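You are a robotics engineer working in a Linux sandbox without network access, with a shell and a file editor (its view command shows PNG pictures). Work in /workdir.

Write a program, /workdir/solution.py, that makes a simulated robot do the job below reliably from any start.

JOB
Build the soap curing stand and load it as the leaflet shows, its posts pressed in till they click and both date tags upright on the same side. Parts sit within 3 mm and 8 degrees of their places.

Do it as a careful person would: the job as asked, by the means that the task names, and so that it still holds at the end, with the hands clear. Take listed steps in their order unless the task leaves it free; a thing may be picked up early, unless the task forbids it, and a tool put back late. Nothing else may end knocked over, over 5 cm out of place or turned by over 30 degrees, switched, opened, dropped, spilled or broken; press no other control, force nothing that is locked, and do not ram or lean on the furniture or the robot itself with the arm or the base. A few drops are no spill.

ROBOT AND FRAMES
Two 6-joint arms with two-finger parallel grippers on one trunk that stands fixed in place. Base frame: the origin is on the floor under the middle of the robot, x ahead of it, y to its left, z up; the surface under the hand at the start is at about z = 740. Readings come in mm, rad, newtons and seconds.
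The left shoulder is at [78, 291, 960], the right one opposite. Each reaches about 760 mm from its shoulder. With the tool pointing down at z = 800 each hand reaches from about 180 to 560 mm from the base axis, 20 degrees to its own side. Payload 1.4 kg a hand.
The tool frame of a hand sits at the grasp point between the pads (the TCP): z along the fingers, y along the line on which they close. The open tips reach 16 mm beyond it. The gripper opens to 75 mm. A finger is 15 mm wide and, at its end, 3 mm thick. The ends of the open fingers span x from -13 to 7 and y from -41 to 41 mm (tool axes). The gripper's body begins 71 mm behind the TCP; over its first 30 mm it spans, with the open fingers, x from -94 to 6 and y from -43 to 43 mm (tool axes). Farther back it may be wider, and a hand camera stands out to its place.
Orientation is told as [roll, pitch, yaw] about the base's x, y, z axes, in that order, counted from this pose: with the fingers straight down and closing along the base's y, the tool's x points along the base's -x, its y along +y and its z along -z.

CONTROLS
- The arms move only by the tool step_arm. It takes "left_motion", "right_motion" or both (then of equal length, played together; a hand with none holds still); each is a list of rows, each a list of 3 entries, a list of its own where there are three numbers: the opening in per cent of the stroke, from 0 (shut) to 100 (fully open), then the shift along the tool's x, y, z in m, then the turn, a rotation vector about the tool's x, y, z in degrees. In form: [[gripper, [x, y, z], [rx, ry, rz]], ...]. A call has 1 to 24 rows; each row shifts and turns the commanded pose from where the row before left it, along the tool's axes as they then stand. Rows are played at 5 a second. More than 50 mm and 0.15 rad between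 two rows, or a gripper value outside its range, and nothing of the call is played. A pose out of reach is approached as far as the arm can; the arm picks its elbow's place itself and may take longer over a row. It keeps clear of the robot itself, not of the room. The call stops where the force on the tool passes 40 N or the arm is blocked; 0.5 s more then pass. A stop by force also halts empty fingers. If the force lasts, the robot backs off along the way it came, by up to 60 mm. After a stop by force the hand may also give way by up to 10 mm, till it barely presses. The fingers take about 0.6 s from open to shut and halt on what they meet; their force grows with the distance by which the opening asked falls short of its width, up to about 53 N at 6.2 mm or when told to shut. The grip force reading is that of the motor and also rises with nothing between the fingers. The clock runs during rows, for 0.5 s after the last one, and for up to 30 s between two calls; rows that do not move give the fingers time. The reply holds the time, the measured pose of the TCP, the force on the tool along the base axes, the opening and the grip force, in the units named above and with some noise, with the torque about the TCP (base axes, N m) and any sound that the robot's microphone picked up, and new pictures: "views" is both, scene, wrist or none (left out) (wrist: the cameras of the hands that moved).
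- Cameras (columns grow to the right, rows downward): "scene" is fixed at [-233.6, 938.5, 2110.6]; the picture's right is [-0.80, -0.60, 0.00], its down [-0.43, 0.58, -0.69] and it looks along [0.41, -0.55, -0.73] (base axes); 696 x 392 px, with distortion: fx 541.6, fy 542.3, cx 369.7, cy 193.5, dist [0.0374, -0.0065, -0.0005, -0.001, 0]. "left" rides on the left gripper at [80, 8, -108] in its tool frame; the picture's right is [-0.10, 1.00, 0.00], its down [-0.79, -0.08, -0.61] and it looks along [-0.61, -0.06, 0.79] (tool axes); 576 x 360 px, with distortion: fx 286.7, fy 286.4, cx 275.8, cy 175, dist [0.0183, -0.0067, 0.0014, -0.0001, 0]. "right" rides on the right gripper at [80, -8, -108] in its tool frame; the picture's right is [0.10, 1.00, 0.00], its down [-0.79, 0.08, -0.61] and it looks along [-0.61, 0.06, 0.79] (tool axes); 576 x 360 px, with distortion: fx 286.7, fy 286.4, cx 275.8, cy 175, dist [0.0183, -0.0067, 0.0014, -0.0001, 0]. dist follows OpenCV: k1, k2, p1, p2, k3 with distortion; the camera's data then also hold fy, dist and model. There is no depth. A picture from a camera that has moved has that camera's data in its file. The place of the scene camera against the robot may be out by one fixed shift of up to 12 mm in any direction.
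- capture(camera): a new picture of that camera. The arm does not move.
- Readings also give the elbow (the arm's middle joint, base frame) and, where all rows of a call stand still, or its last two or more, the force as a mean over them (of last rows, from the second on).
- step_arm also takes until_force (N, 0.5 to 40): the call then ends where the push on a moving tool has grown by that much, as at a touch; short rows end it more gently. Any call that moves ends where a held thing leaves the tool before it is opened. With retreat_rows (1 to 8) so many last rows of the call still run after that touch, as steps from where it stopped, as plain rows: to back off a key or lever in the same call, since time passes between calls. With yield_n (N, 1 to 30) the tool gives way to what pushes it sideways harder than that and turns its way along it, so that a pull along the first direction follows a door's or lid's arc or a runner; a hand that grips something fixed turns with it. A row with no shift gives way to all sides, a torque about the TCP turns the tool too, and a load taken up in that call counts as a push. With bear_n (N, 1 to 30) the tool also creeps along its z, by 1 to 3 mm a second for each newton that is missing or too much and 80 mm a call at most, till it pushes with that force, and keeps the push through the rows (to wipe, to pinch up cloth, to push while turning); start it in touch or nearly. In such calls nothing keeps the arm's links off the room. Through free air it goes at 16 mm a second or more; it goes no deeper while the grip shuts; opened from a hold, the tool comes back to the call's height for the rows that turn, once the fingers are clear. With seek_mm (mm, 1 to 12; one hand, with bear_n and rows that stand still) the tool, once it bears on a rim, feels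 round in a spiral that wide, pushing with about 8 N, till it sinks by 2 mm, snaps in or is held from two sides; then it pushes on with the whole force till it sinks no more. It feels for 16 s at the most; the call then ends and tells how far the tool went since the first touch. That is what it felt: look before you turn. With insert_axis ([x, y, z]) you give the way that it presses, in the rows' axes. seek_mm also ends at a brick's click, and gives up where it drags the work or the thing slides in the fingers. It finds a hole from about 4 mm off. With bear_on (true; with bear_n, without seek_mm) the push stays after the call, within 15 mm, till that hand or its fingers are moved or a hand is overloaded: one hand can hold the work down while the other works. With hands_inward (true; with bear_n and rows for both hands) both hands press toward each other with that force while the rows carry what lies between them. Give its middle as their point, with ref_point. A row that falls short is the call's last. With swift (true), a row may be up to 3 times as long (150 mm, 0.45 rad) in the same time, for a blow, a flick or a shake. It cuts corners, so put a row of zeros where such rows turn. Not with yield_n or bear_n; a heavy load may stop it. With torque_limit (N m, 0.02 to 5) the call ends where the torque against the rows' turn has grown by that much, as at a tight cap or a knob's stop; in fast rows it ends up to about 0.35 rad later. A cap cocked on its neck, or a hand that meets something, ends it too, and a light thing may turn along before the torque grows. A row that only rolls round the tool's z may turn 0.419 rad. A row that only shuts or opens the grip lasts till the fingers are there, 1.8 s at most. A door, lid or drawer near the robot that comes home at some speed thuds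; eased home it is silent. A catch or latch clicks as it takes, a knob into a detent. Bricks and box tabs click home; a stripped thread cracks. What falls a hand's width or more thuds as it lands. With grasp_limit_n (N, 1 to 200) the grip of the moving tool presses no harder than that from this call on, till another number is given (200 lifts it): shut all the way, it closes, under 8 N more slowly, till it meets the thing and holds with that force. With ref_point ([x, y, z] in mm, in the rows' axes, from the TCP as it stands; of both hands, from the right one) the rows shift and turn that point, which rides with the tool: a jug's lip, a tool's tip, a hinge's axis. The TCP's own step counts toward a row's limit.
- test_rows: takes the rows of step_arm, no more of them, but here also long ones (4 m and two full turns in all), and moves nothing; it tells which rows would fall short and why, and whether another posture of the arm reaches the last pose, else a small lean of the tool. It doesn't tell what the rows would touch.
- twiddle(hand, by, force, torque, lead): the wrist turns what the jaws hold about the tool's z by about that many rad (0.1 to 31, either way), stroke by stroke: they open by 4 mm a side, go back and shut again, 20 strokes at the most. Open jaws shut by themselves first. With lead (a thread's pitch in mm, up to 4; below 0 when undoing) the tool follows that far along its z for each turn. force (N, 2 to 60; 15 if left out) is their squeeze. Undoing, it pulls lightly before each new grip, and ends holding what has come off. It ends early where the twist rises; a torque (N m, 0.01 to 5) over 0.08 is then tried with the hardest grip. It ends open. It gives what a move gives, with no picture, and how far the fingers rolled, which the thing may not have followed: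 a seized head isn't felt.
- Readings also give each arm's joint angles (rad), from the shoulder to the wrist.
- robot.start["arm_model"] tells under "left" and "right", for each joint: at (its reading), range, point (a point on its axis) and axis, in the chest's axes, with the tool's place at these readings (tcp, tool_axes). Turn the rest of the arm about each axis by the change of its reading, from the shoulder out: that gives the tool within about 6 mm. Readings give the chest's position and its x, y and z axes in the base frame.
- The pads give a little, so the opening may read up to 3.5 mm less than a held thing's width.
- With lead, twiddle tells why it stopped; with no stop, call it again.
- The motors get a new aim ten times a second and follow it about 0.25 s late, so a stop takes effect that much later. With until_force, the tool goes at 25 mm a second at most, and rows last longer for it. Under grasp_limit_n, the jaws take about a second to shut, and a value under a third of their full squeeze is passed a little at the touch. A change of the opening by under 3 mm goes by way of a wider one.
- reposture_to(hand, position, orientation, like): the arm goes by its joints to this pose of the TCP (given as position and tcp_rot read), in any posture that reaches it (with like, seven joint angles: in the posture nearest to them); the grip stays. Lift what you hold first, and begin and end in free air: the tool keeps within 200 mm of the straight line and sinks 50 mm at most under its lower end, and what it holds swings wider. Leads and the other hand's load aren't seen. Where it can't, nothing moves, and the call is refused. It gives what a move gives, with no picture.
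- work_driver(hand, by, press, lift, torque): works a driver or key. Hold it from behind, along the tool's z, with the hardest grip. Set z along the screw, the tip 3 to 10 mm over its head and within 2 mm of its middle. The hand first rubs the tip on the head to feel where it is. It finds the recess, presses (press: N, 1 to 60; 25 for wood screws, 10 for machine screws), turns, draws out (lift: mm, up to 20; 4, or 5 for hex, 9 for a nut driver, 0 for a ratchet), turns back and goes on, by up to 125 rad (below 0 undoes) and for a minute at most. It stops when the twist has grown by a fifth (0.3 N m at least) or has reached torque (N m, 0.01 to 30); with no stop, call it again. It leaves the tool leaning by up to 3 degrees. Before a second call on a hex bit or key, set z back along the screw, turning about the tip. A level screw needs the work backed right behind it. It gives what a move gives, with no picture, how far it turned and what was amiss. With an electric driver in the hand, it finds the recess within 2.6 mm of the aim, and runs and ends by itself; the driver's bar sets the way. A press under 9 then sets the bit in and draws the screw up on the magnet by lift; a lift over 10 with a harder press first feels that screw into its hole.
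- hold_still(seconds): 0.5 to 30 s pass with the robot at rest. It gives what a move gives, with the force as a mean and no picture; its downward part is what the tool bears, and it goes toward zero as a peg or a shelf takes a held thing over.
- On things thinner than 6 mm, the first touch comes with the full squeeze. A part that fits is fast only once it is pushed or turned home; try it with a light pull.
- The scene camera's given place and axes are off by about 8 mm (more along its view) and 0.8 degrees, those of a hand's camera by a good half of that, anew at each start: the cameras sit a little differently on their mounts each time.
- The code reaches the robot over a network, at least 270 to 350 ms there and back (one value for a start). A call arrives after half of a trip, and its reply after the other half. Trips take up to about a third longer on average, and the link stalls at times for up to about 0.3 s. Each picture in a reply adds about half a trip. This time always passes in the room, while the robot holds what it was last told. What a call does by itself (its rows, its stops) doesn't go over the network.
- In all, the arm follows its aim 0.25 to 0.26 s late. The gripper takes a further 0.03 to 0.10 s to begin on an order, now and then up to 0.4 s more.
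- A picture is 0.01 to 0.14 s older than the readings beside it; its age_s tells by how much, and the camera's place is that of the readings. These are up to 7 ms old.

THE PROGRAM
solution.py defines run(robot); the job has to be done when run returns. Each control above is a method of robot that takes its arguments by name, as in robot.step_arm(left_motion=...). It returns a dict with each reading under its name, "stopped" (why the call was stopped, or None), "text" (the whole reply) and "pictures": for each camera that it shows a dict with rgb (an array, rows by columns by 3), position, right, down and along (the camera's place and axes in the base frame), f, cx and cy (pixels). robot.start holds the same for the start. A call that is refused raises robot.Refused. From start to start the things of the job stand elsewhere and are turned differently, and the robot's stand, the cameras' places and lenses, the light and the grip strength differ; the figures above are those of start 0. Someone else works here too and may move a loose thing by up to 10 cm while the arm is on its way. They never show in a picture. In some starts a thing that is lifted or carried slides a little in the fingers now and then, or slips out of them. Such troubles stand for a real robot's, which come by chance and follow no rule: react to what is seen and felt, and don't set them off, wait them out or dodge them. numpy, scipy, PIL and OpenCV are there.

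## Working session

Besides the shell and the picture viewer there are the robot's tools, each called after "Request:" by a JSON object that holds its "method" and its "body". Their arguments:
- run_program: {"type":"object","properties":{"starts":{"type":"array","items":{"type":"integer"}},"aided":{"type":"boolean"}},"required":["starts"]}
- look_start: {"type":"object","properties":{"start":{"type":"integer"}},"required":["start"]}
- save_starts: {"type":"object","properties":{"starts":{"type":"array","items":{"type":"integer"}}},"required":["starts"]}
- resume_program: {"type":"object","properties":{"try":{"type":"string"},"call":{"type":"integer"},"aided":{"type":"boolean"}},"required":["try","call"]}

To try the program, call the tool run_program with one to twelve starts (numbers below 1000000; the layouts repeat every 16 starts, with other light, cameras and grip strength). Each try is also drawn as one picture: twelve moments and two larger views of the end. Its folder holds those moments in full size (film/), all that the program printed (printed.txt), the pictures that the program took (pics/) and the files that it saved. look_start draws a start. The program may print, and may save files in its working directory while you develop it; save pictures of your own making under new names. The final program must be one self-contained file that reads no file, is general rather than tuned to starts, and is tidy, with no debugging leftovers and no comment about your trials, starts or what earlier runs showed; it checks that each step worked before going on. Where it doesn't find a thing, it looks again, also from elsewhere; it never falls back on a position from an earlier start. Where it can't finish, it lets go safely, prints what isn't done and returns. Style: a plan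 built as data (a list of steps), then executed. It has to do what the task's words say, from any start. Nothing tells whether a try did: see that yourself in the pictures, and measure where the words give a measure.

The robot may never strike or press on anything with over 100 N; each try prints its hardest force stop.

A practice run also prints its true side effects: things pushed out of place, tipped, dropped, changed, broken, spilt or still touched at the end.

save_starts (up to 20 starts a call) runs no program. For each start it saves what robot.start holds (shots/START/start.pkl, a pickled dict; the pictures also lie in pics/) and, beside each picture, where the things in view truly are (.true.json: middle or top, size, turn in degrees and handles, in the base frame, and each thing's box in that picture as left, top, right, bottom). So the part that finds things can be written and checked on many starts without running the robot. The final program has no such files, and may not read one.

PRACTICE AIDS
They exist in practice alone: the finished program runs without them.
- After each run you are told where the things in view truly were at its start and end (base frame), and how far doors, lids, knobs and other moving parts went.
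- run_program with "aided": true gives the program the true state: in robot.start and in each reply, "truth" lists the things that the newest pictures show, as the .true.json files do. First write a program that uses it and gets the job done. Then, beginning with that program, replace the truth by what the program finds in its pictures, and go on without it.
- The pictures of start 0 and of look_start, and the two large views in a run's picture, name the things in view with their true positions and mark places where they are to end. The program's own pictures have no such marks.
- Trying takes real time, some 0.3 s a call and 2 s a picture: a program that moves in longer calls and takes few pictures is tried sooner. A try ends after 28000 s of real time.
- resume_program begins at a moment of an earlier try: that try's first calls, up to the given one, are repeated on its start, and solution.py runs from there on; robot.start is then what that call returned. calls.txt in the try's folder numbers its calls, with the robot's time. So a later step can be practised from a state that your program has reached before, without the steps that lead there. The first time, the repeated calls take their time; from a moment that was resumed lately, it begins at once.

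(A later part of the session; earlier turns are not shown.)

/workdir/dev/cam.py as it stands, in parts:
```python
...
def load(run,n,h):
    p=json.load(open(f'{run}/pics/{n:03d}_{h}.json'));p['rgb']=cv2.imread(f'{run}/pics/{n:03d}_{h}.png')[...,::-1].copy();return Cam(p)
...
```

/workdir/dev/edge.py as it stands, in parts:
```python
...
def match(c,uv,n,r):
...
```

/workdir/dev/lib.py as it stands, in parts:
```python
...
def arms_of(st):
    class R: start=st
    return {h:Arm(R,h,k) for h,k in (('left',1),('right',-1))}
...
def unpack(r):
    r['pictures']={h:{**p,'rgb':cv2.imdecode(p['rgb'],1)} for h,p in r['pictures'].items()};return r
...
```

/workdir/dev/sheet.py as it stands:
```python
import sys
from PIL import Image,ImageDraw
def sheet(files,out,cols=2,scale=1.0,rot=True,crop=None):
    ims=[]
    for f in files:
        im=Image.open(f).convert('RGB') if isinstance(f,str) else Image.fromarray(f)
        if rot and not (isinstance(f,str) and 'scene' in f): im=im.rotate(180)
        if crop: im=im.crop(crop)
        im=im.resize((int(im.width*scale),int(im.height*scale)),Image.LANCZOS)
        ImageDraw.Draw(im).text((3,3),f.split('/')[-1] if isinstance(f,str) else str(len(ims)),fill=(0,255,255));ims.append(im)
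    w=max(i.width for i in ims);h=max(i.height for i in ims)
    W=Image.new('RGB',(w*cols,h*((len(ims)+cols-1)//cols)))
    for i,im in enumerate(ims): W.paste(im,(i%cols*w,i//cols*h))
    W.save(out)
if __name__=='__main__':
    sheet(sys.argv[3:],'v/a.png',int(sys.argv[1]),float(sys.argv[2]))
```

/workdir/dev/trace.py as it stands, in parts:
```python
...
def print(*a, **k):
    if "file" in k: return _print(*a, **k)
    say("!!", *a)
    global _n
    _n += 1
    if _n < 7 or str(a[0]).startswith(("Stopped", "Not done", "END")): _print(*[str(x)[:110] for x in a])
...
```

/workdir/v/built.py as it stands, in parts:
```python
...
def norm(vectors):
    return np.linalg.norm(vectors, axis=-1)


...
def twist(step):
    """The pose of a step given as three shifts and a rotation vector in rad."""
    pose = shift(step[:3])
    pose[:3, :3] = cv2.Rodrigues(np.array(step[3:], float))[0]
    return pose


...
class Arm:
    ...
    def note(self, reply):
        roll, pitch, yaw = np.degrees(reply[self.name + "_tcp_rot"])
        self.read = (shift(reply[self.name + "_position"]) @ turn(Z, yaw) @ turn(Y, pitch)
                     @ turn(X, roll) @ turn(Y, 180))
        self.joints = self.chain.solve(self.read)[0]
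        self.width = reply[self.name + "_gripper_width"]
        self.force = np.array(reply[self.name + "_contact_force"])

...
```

View /workdir/v/a209.png

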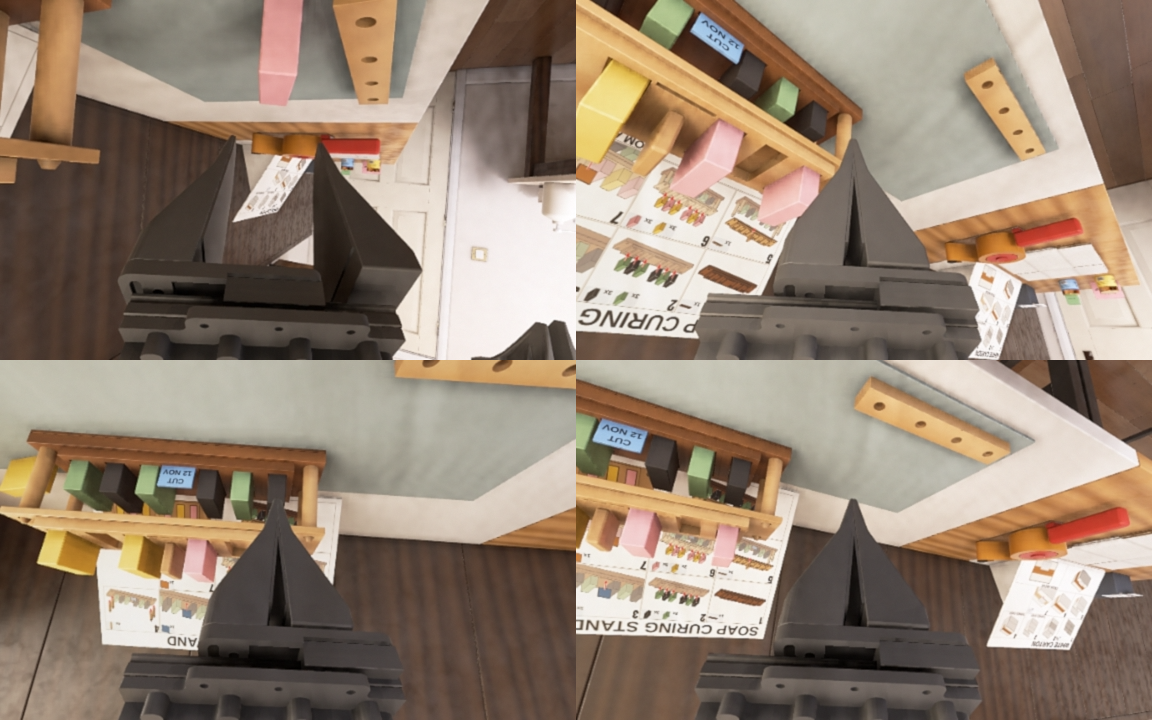

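View /workdir/v/b205.png

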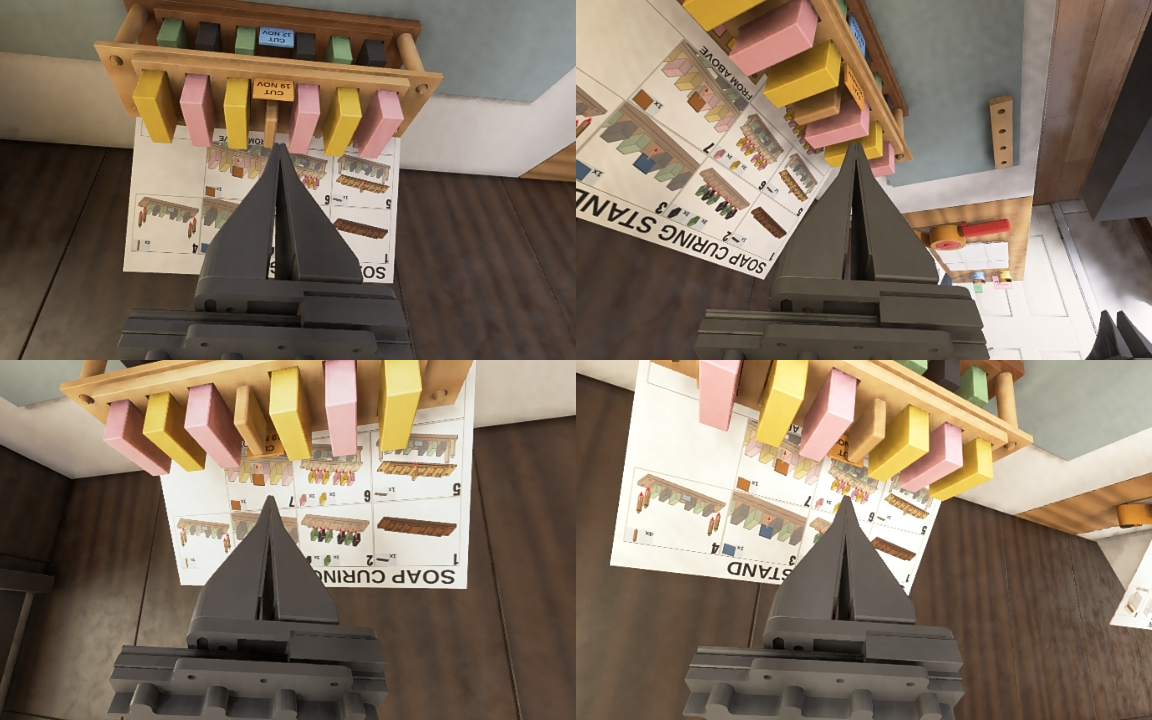

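```bash
cd /workdir && cat > dev/t40.py <<'E'
import glob,re,ast,numpy as np
rows=[]
for f in sorted(glob.glob('/workdir/runs/0[23]*/log.txt')):
    L=open(f).read().split('\n'); base=None; move=None
    for i,l in enumerate(L):
        if l.startswith('SURVEY'):
            m=re.search(r"'base', \[([-\d.]+), ([-\d.]+)",l); base=np.array([float(m[1]),float(m[2])])
        if l.startswith('MOVE'): move=l; mi=i
        if 'slipped out' in l and l.startswith('!!'):
            name=re.search(r'the (.*) slipped',l)[1]
            k=[x for x in L[:i] if x.startswith('   #') and 'picture' not in x][-2]
            p=np.array(re.search(r'\[(.*?)\]',k)[1].split(),float)
            found=None
            for x in L[i:]:
                if x.startswith('MOVE'): 
                    break
                if x.startswith('  FOUND'):
                    for e in ast.literal_eval(x[8:x.index(' lost')]):
                        if e[0]==name: found=np.array(e[1])
            ncalls=sum(x.startswith('   #') for x in L[mi:i])
            rows.append((f.split('/')[3],name,p,found,base,ncalls))
rows.sort(key=lambda r:r[2][2])
for r,name,p,found,base,n in rows:
    print(r[:3],r[9:],name[-4:],'z%4d'%p[2],'edge%4d'%(p[0]-base[0]+257),'dy%4d'%(p[1]-base[1]), 'n',n, '' if found is None else 'went %s %d'%((found-p)[:2].round(),np.linalg.norm((found-p)[:2])))
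E
timeout 100 python dev/t40.py; python - <<'E'
import json,glob,numpy as np
fs=sorted(glob.glob('/workdir/runs/036_start211/pics/*.json'))
print([ (f.split('/')[-1][:-5], np.round(json.load(open(f))['position']).astype(int).tolist()) for f in fs if 150<int(f.split('/')[-1][:3])<250])
E
```

```text
025 58  tag z 766 edge 115 dy-283 n 7 went [  2. -15.] 14
025 58  tag z 784 edge  94 dy-311 n 8 went [3. 7.] 7
028 68 soap z 788 edge 255 dy 242 n 7 went [-64. 118.] 134
028 68 soap z 788 edge 381 dy 292 n 6 went [-41.  45.] 60
028 65 soap z 792 edge 118 dy 215 n 6 went [ 5. 19.] 19
021 33 soap z 793 edge 131 dy 486 n 6 went [-33.  27.] 42
032 120 soap z 795 edge 147 dy-442 n 13 went [  5. -20.] 20
028 75 soap z 800 edge 189 dy 448 n 6 went [2. 0.] 2
020 17 soap z 801 edge 223 dy-475 n 7 went [-56.  12.] 57
022 16 soap z 801 edge 402 dy 308 n 7 went [-46.  -0.] 46
021 33 soap z 804 edge 236 dy 410 n 6 went [ 21. -33.] 39
020 19 soap z 804 edge  84 dy-305 n 6 went [84. 42.] 93
021 33  tag z 805 edge  72 dy-262 n 6 went [136. 793.] 804
028 79 soap z 807 edge 233 dy-291 n 6 went [-24. -12.] 27
020 26  tag z 811 edge  69 dy-347 n 7 went [ 4. -1.] 4
035 133 soap z 812 edge 178 dy 420 n 7 went [7. 1.] 6
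020 31 soap z 815 edge 199 dy-376 n 6 went [17. 17.] 24
023 42 deck z 821 edge 110 dy   4 n 8 went [ 0. -8.] 7
020 17 soap z 829 edge 233 dy  36 n 1 went [ -35. -277.] 278
024 39 post z 863 edge 246 dy 255 n 8 went [ 22. -20.] 29
027 57 post z 877 edge 154 dy 105 n 8 went [ 34. -31.] 46
027 51 post z 880 edge 185 dy  99 n 10 went [-20.  21.] 29
027 59 post z 881 edge 226 dy  67 n 9 went [-50. -21.] 54
034 138 soap z 882 edge 256 dy-282 n 7 went [-58. -85.] 103
029 89 post z 883 edge 283 dy 170 n 8 went [ 5. 26.] 26
027 50 post z 884 edge 227 dy  58 n 9 went [-119. -207.] 238
024 39  tag z 885 edge 113 dy-290 n 8 went [  5. -19.] 19
024 44  tag z 886 edge 207 dy-174 n 8 went [  1. -26.] 26
026 52  tag z 886 edge 110 dy-293 n 7 went [ 3. -8.] 8
026 49  tag z 887 edge 108 dy-286 n 7 went [-7. -2.] 7
027 57 post z 887 edge 285 dy 178 n 7 went [ 1. 20.] 20
027 59 post z 888 edge 209 dy 223 n 7 went [-22.   2.] 22
025 55  tag z 889 edge 129 dy-278 n 7 went [-12. -29.] 31
025 53  tag z 890 edge 120 dy-279 n 7 went [-36.  -7.] 36
024 45  tag z 890 edge 109 dy-295 n 8 went [ 12. -13.] 17
027 59 post z 891 edge 179 dy 234 n 8 went [17. -1.] 17
024 32  tag z 891 edge 111 dy-288 n 8 went [ 18. -23.] 29
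026 53  tag z 894 edge 125 dy-273 n 7 went [  7. -22.] 23
025 48  tag z 895 edge 129 dy-281 n 7 went [ 14. -10.] 17
029 86 post z 898 edge 146 dy 304 n 8 went [ 1. 75.] 75
024 39 post z 899 edge 145 dy 293 n 8 went [ 10. -38.] 39
027 51 post z 908 edge 233 dy 270 n 7 went [18.  5.] 18
027 50 post z 917 edge 184 dy 277 n 8 went [-18.  12.] 22
024 44 post z 917 edge 125 dy 159 n 9 went [-5. 57.] 57
027 50 post z 918 edge 165 dy 249 n 7 went [-106.  111.] 153
027 50 post z 920 edge 218 dy 106 n 8 went [-139.   90.] 165
035 136 post z 921 edge 137 dy 146 n 11 went [-40.  46.] 60
027 57 post z 921 edge  96 dy 287 n 7 went [-22.  24.] 32
024 39 post z 923 edge 146 dy 222 n 8 went [ 25. -99.] 102
032 125 post z 923 edge 137 dy 179 n 10 went [-58.  41.] 71
026 58  tag z 926 edge 100 dy-306 n 7 went [7. 0.] 7
025 58  tag z 929 edge 112 dy-283 n 7 went [-7. 12.] 13
024 44 post z 943 edge 131 dy 253 n 7 went [-49. 124.] 133
027 51 post z 946 edge  44 dy 251 n 9 went [160.  15.] 160
035 130 soap z 948 edge 302 dy 335 n 14 went [48. 33.] 57
034 129 soap z 950 edge 290 dy 326 n 7 went [-3.  3.] 3
024 44 post z 951 edge  91 dy 236 n 10 went [-23.  17.] 28
024 44 post z 952 edge 105 dy 340 n 9 went [-27.  20.] 33
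027 57 post z 955 edge 164 dy 153 n 7 went [-25.  24.] 34
024 39 post z 961 edge 102 dy 103 n 9 went [81. 32.] 86
035 195 soap z 964 edge 137 dy 265 n 7 went [-10.  18.] 20
035 195 soap z 965 edge 125 dy 311 n 7 went [-4. 12.] 12
024 39  tag z 970 edge 102 dy-230 n 7 went [-18. -15.] 23
035 142 soap z 987 edge 381 dy-277 n 9 went [-99. -56.] 113
035 195 soap z 988 edge 265 dy 247 n 9 went [ 0. 97.] 97
034 179 soap z1006 edge 251 dy-135 n 7 went [-103.  -94.] 138
030 91 soap z1008 edge 151 dy-307 n 7 went [  4. -29.] 28
034 147 soap z1076 edge 213 dy 494 n 9 
[('154_left', [422, 1, 851]), ('157_left', [414, 2, 881]), ('159_left', [390, 274, 891]), ('165_left', [406, -40, 877]), ('171_left', [405, -40, 848]), ('174_left', [394, -41, 878]), ('177_left', [516, 167, 968]), ('179_left', [354, 73, 960]), ('183_right', [339, -289, 910]), ('190_right', [568, -205, 928]), ('193_right', [581, -201, 893]), ('197_right', [583, -206, 864]), ('200_right', [580, -214, 893]), ('204_right', [400, -71, 1018]), ('206_right', [401, -240, 953]), ('209_right', [313, 68, 924]), ('217_right', [499, -154, 905]), ('224_right', [499, -150, 900]), ('228_left', [206, 311, 928]), ('233_left', [475, 126, 904]), ('241_left', [471, 128, 877]), ('245_left', [462, 132, 902]), ('247_left', [235, 281, 962])]
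```

```bash
cd /workdir && python - <<'E'
import cv2,numpy as np
def im(r,n): return cv2.imread(f'runs/{r}/pics/{n}.png')
a=[im('036_start211',n) for n in ('204_right','206_right','200_right','241_left')]
cv2.imwrite('v/a211.png',np.vstack([np.hstack(a[:2]),np.hstack(a[2:])]))
E
sed -n 1,60p dev/p1.py; sed -n 1,50p dev/lib.py
```

```text
from ld import *
def job_at(R,n,tag=''):
    class Rb: start=R.st;Refused=KeyError
    J=Job(Rb,PLAN);sc=J.scene
    for a in sc.arms: a.error=R.A[a.name].error
    T,H,tab=R.snap(n,tag);sc.things,sc.table=T,tab;sc.trays={t.kind:t for t in T if t.kind in TRAY_TOP};sc.inspect=lambda t:0
    return J
def lean_of(M): return int(np.degrees(np.arctan2(-M[2,0],-M[2,2])))
def show(m): return m and '%s %s %s w%d lean %d>%d c%.1f %s %s ax %s'%(m.thing.name,m.thing.position,m.arm.name,m.grasp.width,lean_of(m.thing.pose@m.grasp.pose),lean_of(m.target@m.grasp.pose),m.cost,'SEAT' if m.seat else 'STAGE',m.target[:3,3],m.target[:3,2])
if __name__=='__main__':
    R=Run('024_start44')
    for n,tag in ((399,'move'),(418,'stock')):
        J=job_at(R,n,tag);sc=J.scene
        print([(t.name,t.position.round().tolist(),bool(t.seat)) for t in sc.things if t.kind in('post','base','deck')])
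        t=[t for t in sc.things if t.kind=='post' and not t.seat][0];print(t.pose)
        seat=J.open_seats(PLAN[2])[0];print(sc.seat_pose(seat)[:3,3])
        pl=J.planner(t);b=pl.source.best()[0].reshape(2,-1);print(np.isfinite(b).sum(1))
        st=pl.choices([sc.seat_pose(seat)]);st.check(0,pl.obstacles,leaving=True);g=st.best()[0].reshape(2,-1)
        for k,a in enumerate(sc.arms): print(a.name,'src',[(i,round(float(c),1)) for i,c in enumerate(b[k]) if np.isfinite(c)],'goal',[(i,round(float(c),1)) for i,c in enumerate(g[k]) if np.isfinite(c)])
        t0=time.time();m=pl.move_to(seat,sc.seat_pose(seat),sc.arms[1],False);print(show(m),time.time()-t0)
import sys,pickle,glob,time,os;sys.path.insert(0,'/workdir/dev')
exec(compile(''.join(open(f).read() for f in sorted(glob.glob('/workdir/src/*.py'))),'/workdir/v/built.py','exec'))
open('/workdir/v/built.py','w').write(''.join(open(f).read() for f in sorted(glob.glob('/workdir/src/*.py'))))
np.set_printoptions(precision=2,suppress=True,linewidth=190)
from sheet import sheet
def arms_of(st):
    class R: start=st
    return {h:Arm(R,h,k) for h,k in (('left',1),('right',-1))}
def overlay(p,things,k=2,im=None,others=()):
    if im is None: im=cv2.resize(p.rgb,None,fx=k,fy=k,interpolation=cv2.INTER_CUBIC)
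    for t in things:
        pts=visible_edges(p,t,t.pose,others)[0]
        for u in p.project(pts): cv2.circle(im,tuple(int(v) for v in np.round((u+.5)*k-.5)),1 if k>2 else 0,(0,255,255),-1)
    return im
def handline(p,im,k=2):
    m=cv2.resize(p.hand,None,fx=k,fy=k);cs,_=cv2.findContours(m,cv2.RETR_LIST,cv2.CHAIN_APPROX_NONE);cv2.drawContours(im,cs,-1,(255,0,255),1);return im
def unpack(r):
    r['pictures']={h:{**p,'rgb':cv2.imdecode(p['rgb'],1)} for h,p in r['pictures'].items()};return r
def readlog(d):
    f=open(d+'/log.pkl','rb');st=unpack(pickle.load(f));L=[]
    while True:
        try: n,k,r=pickle.load(f)
        except Exception: return st,L
        L.append((n,k,unpack(r)))
def survey_of(s):
    d='/workdir/runs/007_start%d'%s;st,L=readlog(d);A=arms_of(st);E,T=pickle.load(open(d+'/cal.pkl','rb'))
    A['right'].error,A['left'].error=E;P=[]
    for n,k,r in L:
        if n=='capture': P.append(Picture(r['pictures'][k['camera']],A[k['camera']]))
        else:
            for a in A.values(): a.note(r)
    return A,P,[Thing('base','brown',T[0]),Thing('deck','wood',T[1])],st
sys.path.insert(0,'/workdir')
def truth_things(s):
    from tr import things
    os.chdir('/workdir');out=[]
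    for t in things(s%16):
        n=t['name'].split()
        if n[-1]=='soap':
            M=level(t['centre'],t['yaw']-90)
            if t['tilt']==90: M=M@turn(X,90)
            x=Thing('soap',n[1],M);x.tilt=t['tilt'];out.append(x)
        if n[-1]=='tag': x=Thing('tag',n[0],level(t['centre'],0));x.tilt=0;out.append(x)
    b=[x for x in out if x.colour=='orange'][0].position+(188,260,0)
    for y in (229,281,333,385): x=Thing('post','wood',level((b[0]-188,b[1]+y,802),0));x.tilt=0;out.append(x)
    return out,b
def detail(p,t,pose=None,others=(),k=5,size=300):
    pose=t.pose if pose is None else pose
    pts,nr,kd=visible_edges(p,t,pose,others);c=p.project(pose[:3,3]);o=c-size/2/k
    im=cv2.warpAffine(p.rgb,np.array([[k,0,-o[0]*k],[0,k,-o[1]*k]],float),(size,size),flags=cv2.INTER_CUBIC)
```

View /workdir/v/a211.png

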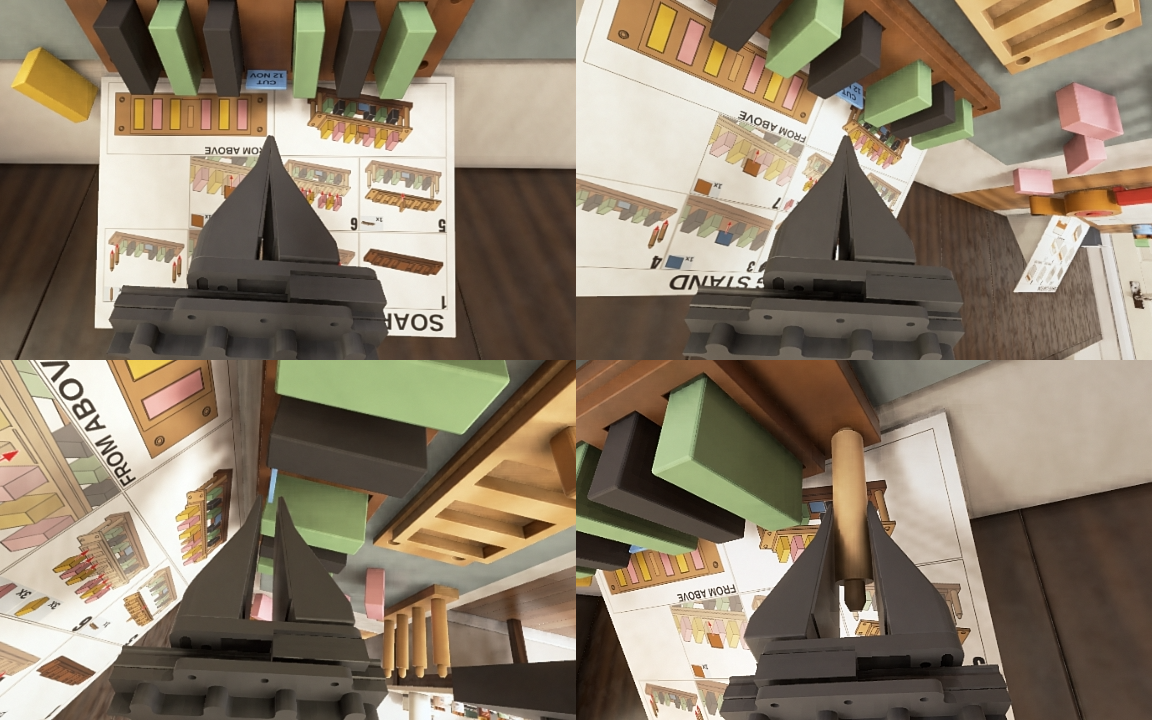

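```bash
cd /workdir && sed -n 1,60p dev/ld.py; cat > dev/t41.py <<'E'
from p1 import *
import re,sys
# loaded routes as they were played: kind, rows, top z, least distance from the table's near edge
for run in sys.argv[1:]:
    d='/workdir/runs/'+run
    f=open(d+'/log.pkl','rb');st=pickle.load(f);L=[]
    while True:
        try: n,k,r=pickle.load(f);r.pop('pictures');L.append((n,k,r))
        except Exception: break
    T=open(d+'/log.txt').read().split('\n')
    bx=float(re.search(r"'base', \[([-\d.]+), ([-\d.]+)",[l for l in T if l.startswith('SURVEY')][0])[1])
    A=arms_of(unpack(st));prev=st;out=[];cur=None
    moves={}
    last=0
    for l in T:
        m=re.match(r'   #(\d+)',l)
        if m: last=int(m[1])
        if l.startswith('MOVE'): moves[last]=l
    for i,(n,k,r) in enumerate(L):
        if i in moves: cur=[moves[i],[]];out.append(cur)
        if n!='step_arm': continue
        h='left' if 'left_motion' in k else 'right';a=A[h];a.note(prev)
        rows=k[h+'_motion']
        if cur and rows[0][0]==0 and a.width>1.2 and r[h+'_gripper_width']>1.2 and len(rows)>1:
            p=a.read
            for g,s,t in rows:
                p=p@twist(np.r_[np.array(s)*1000,np.radians(t)]);cur[1].append(p[:3,3])
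        prev=r
    print(run)
    for m,P in out:
        if not P: continue
        P=np.array(P);e=P[:,0]-bx+257;hh=P[:,2]-770
        risk=np.exp(-(np.maximum(e,0)/(25+0.3*hh.clip(0)))**1.3)
        j=risk.argmax()
        print('  ',m[5:20].split('[')[0].ljust(14),m.split(']')[1].split()[0][0],m.split()[-1][:3] if 0 else '', 'n%3d top%5d edge%4d risk %.2f at e%d z%d'%(len(P),P[:,2].max(),e.min(),risk.sum(),e[j],P[j,2]))
E
cd dev; timeout 300 python t41.py 034_start129 035_start130 035_start136
```

```text
from lib import *
def loadstate(R,n):
    """picture, things, held thing with the pose after the fit"""
    p=R.pic(n);c=[x for x in R.S if x[0]==n and x[1] in('tray','load')] or [x for x in R.S if x[0]>=n][:1]
    x=c[-1];T=[]
    for k,col,M,seat in x[3]: T.append(Thing(k,col,M));T[-1].seat=seat and Seat(*seat)
    hold=dict(x[4]).get(p.arm.name);t=None
    if hold is not None:
        M=p.tool@hold;mv=[y for y in R.S if y[0]<=n and y[1]=='load'][-1]
        t=min(T,key=lambda t:norm(t.position-M[:3,3])) if x[1]=='tray' else None
        if t: t.pose=M
    return p,T,t
def crop(p,things,T,centre,k=3,w=500,h=420):
    c=p.project(centre);o=c-np.array([w,h])/2/k
    im=cv2.warpAffine(p.rgb,np.array([[k,0,-o[0]*k],[0,k,-o[1]*k]],float),(w,h),flags=cv2.INTER_CUBIC)
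    im=(255*(im/255.)**float(os.environ.get('G',0.7))).astype(np.uint8)
    for t in things:
        pts,nr,kd=visible_edges(p,t,t.pose,[u for u in T if u is not t])
        if len(pts):
            ac=unit((nr@p.pose[:3,:3])[:,:2]);px=p.project(pts);off,cl=match_edges(p,t,px,ac,kd,2)
            for u,f,wt in zip(px,off,cl):
                g=wt*np.exp(-.5*(f/.6)**2);cv2.circle(im,tuple(np.round((u-o)*k).astype(int).tolist()),1,(0,255,255) if g>.5 else (255,0,0) if wt<.5 else (255,255,0),-1)
    return im
if __name__=='__main__':
    R=Run(sys.argv[1]);ims=[]
    for n in map(int,sys.argv[2:]):
        p,T,t=loadstate(R,n);c=t.position if t else carry(p.tool,20*Z)
        ims.append(label(crop(p,([t] if t else [])+[u for u in T if u.kind in TRAY_TOP and os.environ.get('T')],T,c,float(os.environ.get('K',2.5))),n))
        if t:
            u=min([u for u in R.truth(n) if t.kind in u['name']],key=lambda u:norm(np.array(u['centre'])-t.position),default=None)
            b=[v for v in R.truth(n) if 'base' in v['name']]
            print(n,t.position,'tilt %.0f'%np.degrees(np.arccos(abs(t.pose[2,2]))),'true',u and (u['centre'],u['tilt'],u['yaw']),'base',b and (b[0]['centre'],b[0]['yaw']))
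    grid(ims,int(os.environ.get('C',3)))
034_start129
   clay soap      l  n 38 top  880 edge 238 risk 0.01 at e246 z880
   clay soap      l  n 52 top  919 edge 207 risk 0.21 at e208 z918
   charcoal soap  r  n 37 top  879 edge 224 risk 0.02 at e224 z872
   charcoal soap  r  n 52 top  958 edge  21 risk 10.34 at e23 z940
   clay soap      r  n 39 top  879 edge 245 risk 0.01 at e258 z879
   charcoal soap  r  n 92 top  882 edge 221 risk 0.01 at e247 z880
   blue tag       r  n 64 top  886 edge  69 risk 2.62 at e69 z876
   post           l  n 41 top  928 edge  73 risk 2.31 at e74 z908
   post           r  n 48 top  919 edge  66 risk 3.70 at e66 z914
   post           l  n 31 top  884 edge  70 risk 1.66 at e72 z874
   post           r  n 44 top  925 edge  63 risk 3.98 at e63 z914
   deck           r  n 28 top  966 edge 119 risk 0.82 at e120 z942
   honey soap     r  n 36 top  959 edge 148 risk 1.08 at e148 z957
   honey soap     r  n 41 top  971 edge 100 risk 1.53 at e102 z960
   rose soap      l  n 35 top  928 edge 130 risk 0.48 at e134 z920
   rose soap      l  n  4 top  804 edge 279 risk 0.00 at e279 z804
   rose soap      l  n 43 top 1009 edge 240 risk 0.49 at e242 z1004
   rose soap      r  n 45 top 1010 edge 119 risk 3.23 at e119 z1002
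   honey soap     r  n 60 top 1069 edge 167 risk 3.98 at e167 z1069
   orange tag     r  n 43 top  961 edge  71 risk 3.17 at e72 z942
035_start130
   clay soap      r  n 36 top  885 edge  34 risk 4.20 at e34 z877
   charcoal soap  r  n 35 top  879 edge 203 risk 0.03 at e203 z876
   charcoal soap  l  n 33 top  879 edge 211 risk 0.02 at e211 z879
   charcoal soap  r  n 71 top  956 edge 255 risk 0.07 at e295 z955
   clay soap      l  n 51 top 1009 edge 179 risk 1.41 at e179 z1009
   clay soap      r  n 41 top  881 edge 234 risk 0.03 at e235 z879
   clay soap      r  n 50 top  959 edge 157 risk 0.95 at e157 z958
   clay soap      r  n 31 top  880 edge 227 risk 0.01 at e234 z880
   blue tag       r  n 40 top  881 edge  70 risk 1.31 at e70 z879
   post           r  n 60 top  922 edge  59 risk 3.34 at e61 z908
   post           r  n 49 top  884 edge  65 risk 2.40 at e65 z878
   post           r  n 66 top  923 edge  60 risk 6.40 at e63 z919
   post           r  n 64 top  958 edge  48 risk 8.36 at e49 z951
   deck           r  n 35 top  970 edge 121 risk 0.99 at e121 z953
   rose soap      r  n 35 top  960 edge 100 risk 1.65 at e100 z956
   honey soap     r  n 40 top 1009 edge   9 risk 10.05 at e9 z993
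   honey soap     r  n 33 top  986 edge 161 risk 0.87 at e161 z981
   rose soap      l  n 35 top  969 edge 222 risk 0.31 at e225 z960
   honey soap     r  n 36 top  958 edge 147 risk 0.83 at e147 z953
   rose soap      l  n 28 top  956 edge 226 risk 0.12 at e226 z942
   rose soap      l  n 52 top  961 edge  53 risk 4.80 at e53 z961
   rose soap      r  n 43 top  990 edge  80 risk 4.44 at e80 z985
   orange tag     r  n 62 top  963 edge  15 risk 17.01 at e15 z960
035_start136
   charcoal soap  r  n 32 top  879 edge 252 risk 0.01 at e257 z879
   clay soap      r  n 44 top  959 edge 155 risk 0.76 at e156 z959
   charcoal soap  l  n 26 top  880 edge 250 risk 0.01 at e254 z880
   clay soap      l  n 38 top  932 edge 142 risk 0.37 at e142 z909
   clay soap      r  n 64 top  924 edge 217 risk 0.12 at e227 z919
   charcoal soap  r  n 52 top  921 edge 125 risk 2.90 at e126 z912
   charcoal soap  r  n 35 top  886 edge 144 risk 0.12 at e144 z875
   blue tag       r  n 62 top  887 edge  71 risk 2.45 at e71 z880
   post           r  n 55 top  919 edge  61 risk 4.20 at e64 z918
   post           l  n 35 top  933 edge  67 risk 2.21 at e68 z912
   post           l  n 25 top  856 edge  65 risk 1.04 at e66 z843
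   post           r  n  4 top  845 edge  68 risk 0.71 at e68 z845
   post           r  n 41 top  919 edge  88 risk 2.31 at e88 z917
   deck           r  n 32 top  969 edge 117 risk 0.97 at e117 z950
   honey soap     r  n 35 top  961 edge 162 risk 0.50 at e165 z960
   honey soap     r  n 49 top  958 edge  33 risk 7.90 at e33 z955
   honey soap     r  n 52 top  984 edge 199 risk 0.61 at e199 z984
   rose soap      l  n 43 top 1009 edge 213 risk 0.89 at e213 z1000
   rose soap      r  n 49 top  995 edge  96 risk 4.26 at e96 z977
   rose soap      l  n 43 top  956 edge 232 risk 0.12 at e249 z949
   orange tag     r  n 68 top  967 edge  72 risk 7.67 at e74 z960
```

```bash
cd /workdir && grep -n "class Run" -A45 dev/lib.py; grep -n "route(\|raised(\|eased(" src/*.py; sed -n 1,40p runs/035_start130/log.txt | cut -c1-150 | tail -3; grep -n "^MOVE" -A14 runs/035_start130/log.txt | sed -n 1,16p | cut -c1-170
```

```text
56:class Run:
57-    def __init__(s,d):
58-        s.d=d='/workdir/runs/'+d;f=open(d+'/log.pkl','rb');s.st=unpack(pickle.load(f));s.L=[None];s.S=[]
59-        while True:
60-            try: s.L.append(pickle.load(f))
61-            except Exception: break
62-        f=open(d+'/state.pkl','rb')
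63-        while True:
64-            try: s.S.append(pickle.load(f))
65-            except Exception: break
66-        s.A=arms_of(s.st);s.A['right'].error,s.A['left'].error=s.S[-1][2]
67-        if not os.environ.get('NOWB'):
68-            x=[y for y in s.S if y[1]=='survey'][0];tab=s.snap(x[0],'survey')[2];P=[s.pic(n) for n in range(1,x[0]+1) if s.L[n][0]=='capture']
69-            for a in s.A.values(): a.white_balance=tab.white_balance([p for p in P if p.arm is a])
70-    def pic(s,n):
71-        k=s.L[n][1];a=s.A[k['camera']]
72-        for m in range(n-1,0,-1):
73-            if s.L[m][0]=='step_arm': a.note(s.L[m][2]);break
74-        p=s.L[n][2]['pictures'][k['camera']];return Picture({**p,'rgb':cv2.imdecode(p['rgb'],1)},a)
75-    def snap(s,n,tag=''):
76-        c=[x for x in s.S if x[0]<=n and x[1].startswith(tag)];x=[y for y in c if y[0]==c[-1][0]][0]
77-        T=[]
78-        for k,c,M,seat in x[3]: T.append(Thing(k,c,M));T[-1].seat=seat and Seat(*seat)
79-        tab=Table.__new__(Table);tab.__dict__.update(x[5] or {});return T,dict(x[4]),tab
80-    def truth(s,n): return s.L[n][2].get('truth')
81-def grid(ims,cols,name='v/a.png'):
82-    h=max(i.shape[0] for i in ims);w=max(i.shape[1] for i in ims);ims=[np.pad(i,((0,h-i.shape[0]),(0,w-i.shape[1]),(0,0))) for i in ims]
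83-    ims+=[ims[0]*0]*(-len(ims)%cols);cv2.imwrite('/workdir/'+name,np.vstack([np.hstack(ims[k:k+cols]) for k in range(0,len(ims),cols)])[...,::-1])
84-def label(im,t): cv2.putText(im,str(t),(4,16),0,.55,(255,255,0),2);return im
src/50_room.py:58:def raised(arm, joints, height, pull):
src/50_room.py:67:def eased(arm, corners, pace):
src/50_room.py:83:def route(arm, goal, obstacles, margin):
src/50_room.py:94:        vias = [raised(arm, end, height, pull) for end in (arm.joints, goal)] if height else []
src/50_room.py:95:        way, gone = eased(arm, [arm.joints] + vias + [goal], 32 if arm.load else 40)
src/70_scene.py:70:        way = np.vstack([arm.joints, route(arm, joints, self.obstacles(arm.load), self.margin)])
   #38 t86/70/6 l n11  [ 333.6  168.8 1001.9] F [ 3.  -1.1  1.4] w 0.0 38.6  
   #39 picture left
   #40 t90/74/6 l n9  [413.7  95.  982.2] F [ 3.6 -2.   1.5] w 0.0 38.3  
48:MOVE clay soap [319.1 -74.  772.1] right w22 lean 15>15 askew 0 cost 0.6 SEAT [ 534.6 -344.4  789. ]
49-   #46 t117/117/17 l n18  [ 166.7  508.7 1020.9] F [2.1 1.3 1.7] w 0.0 38.7  
50-   #47 t121/119/17 r n18  [311.  -84.1 842.6] F [-1.1 -0.2  0.1] w 38.3 0.3  
51-   #48 picture right
52-  confirm clay soap [-0.1  4.6  0.5  0.   0.2 -0.1] share 0.75 n78
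53-   #49 t125/122/17 r n12 until=18 [312.  -68.  785.8] F [-0.5 -0.6  1.5] w 38.3 0.1  
54-   #50 t126/124/17 r n1 grasp=40 [312.1 -68.8 785.4] F [0.4 0.  1.4] w 21.5 37.2  
55-   #51 t128/126/17 r n4  [311.9 -68.8 809.9] F [ 0.4  1.4 -2.1] w 21.5 37.4  
56-   #52 t133/131/17 r n22  [ 532.6 -345.7  832.4] F [ 0.7 -0.7  0.6] w 21.5 37.4  
57-   #53 picture right
58-  load [ 0.1  0.2  0.7  0.1 -0.5  0.1] share 0.78 n76 rel [-1.3  0.2 29.2  0.6 -0.4  0.5]
59-  tray [ 0.6  0.4  0.2 -0.1  0.2  0. ]
60-   #54 t136/135/17 r n3  [ 535.1 -345.7  816.3] F [-6.2  0.7 -0.4] w 21.5 37.5  
61-   #55 t137/136/17 r n3  [ 534.7 -345.1  808.1] F [ 1.9 -0.4 -0.8] w 21.5 37.3  
62-  sunk to 7 [-0.   0.6  5.3 -0.2  0.2 -0.3]
--
```

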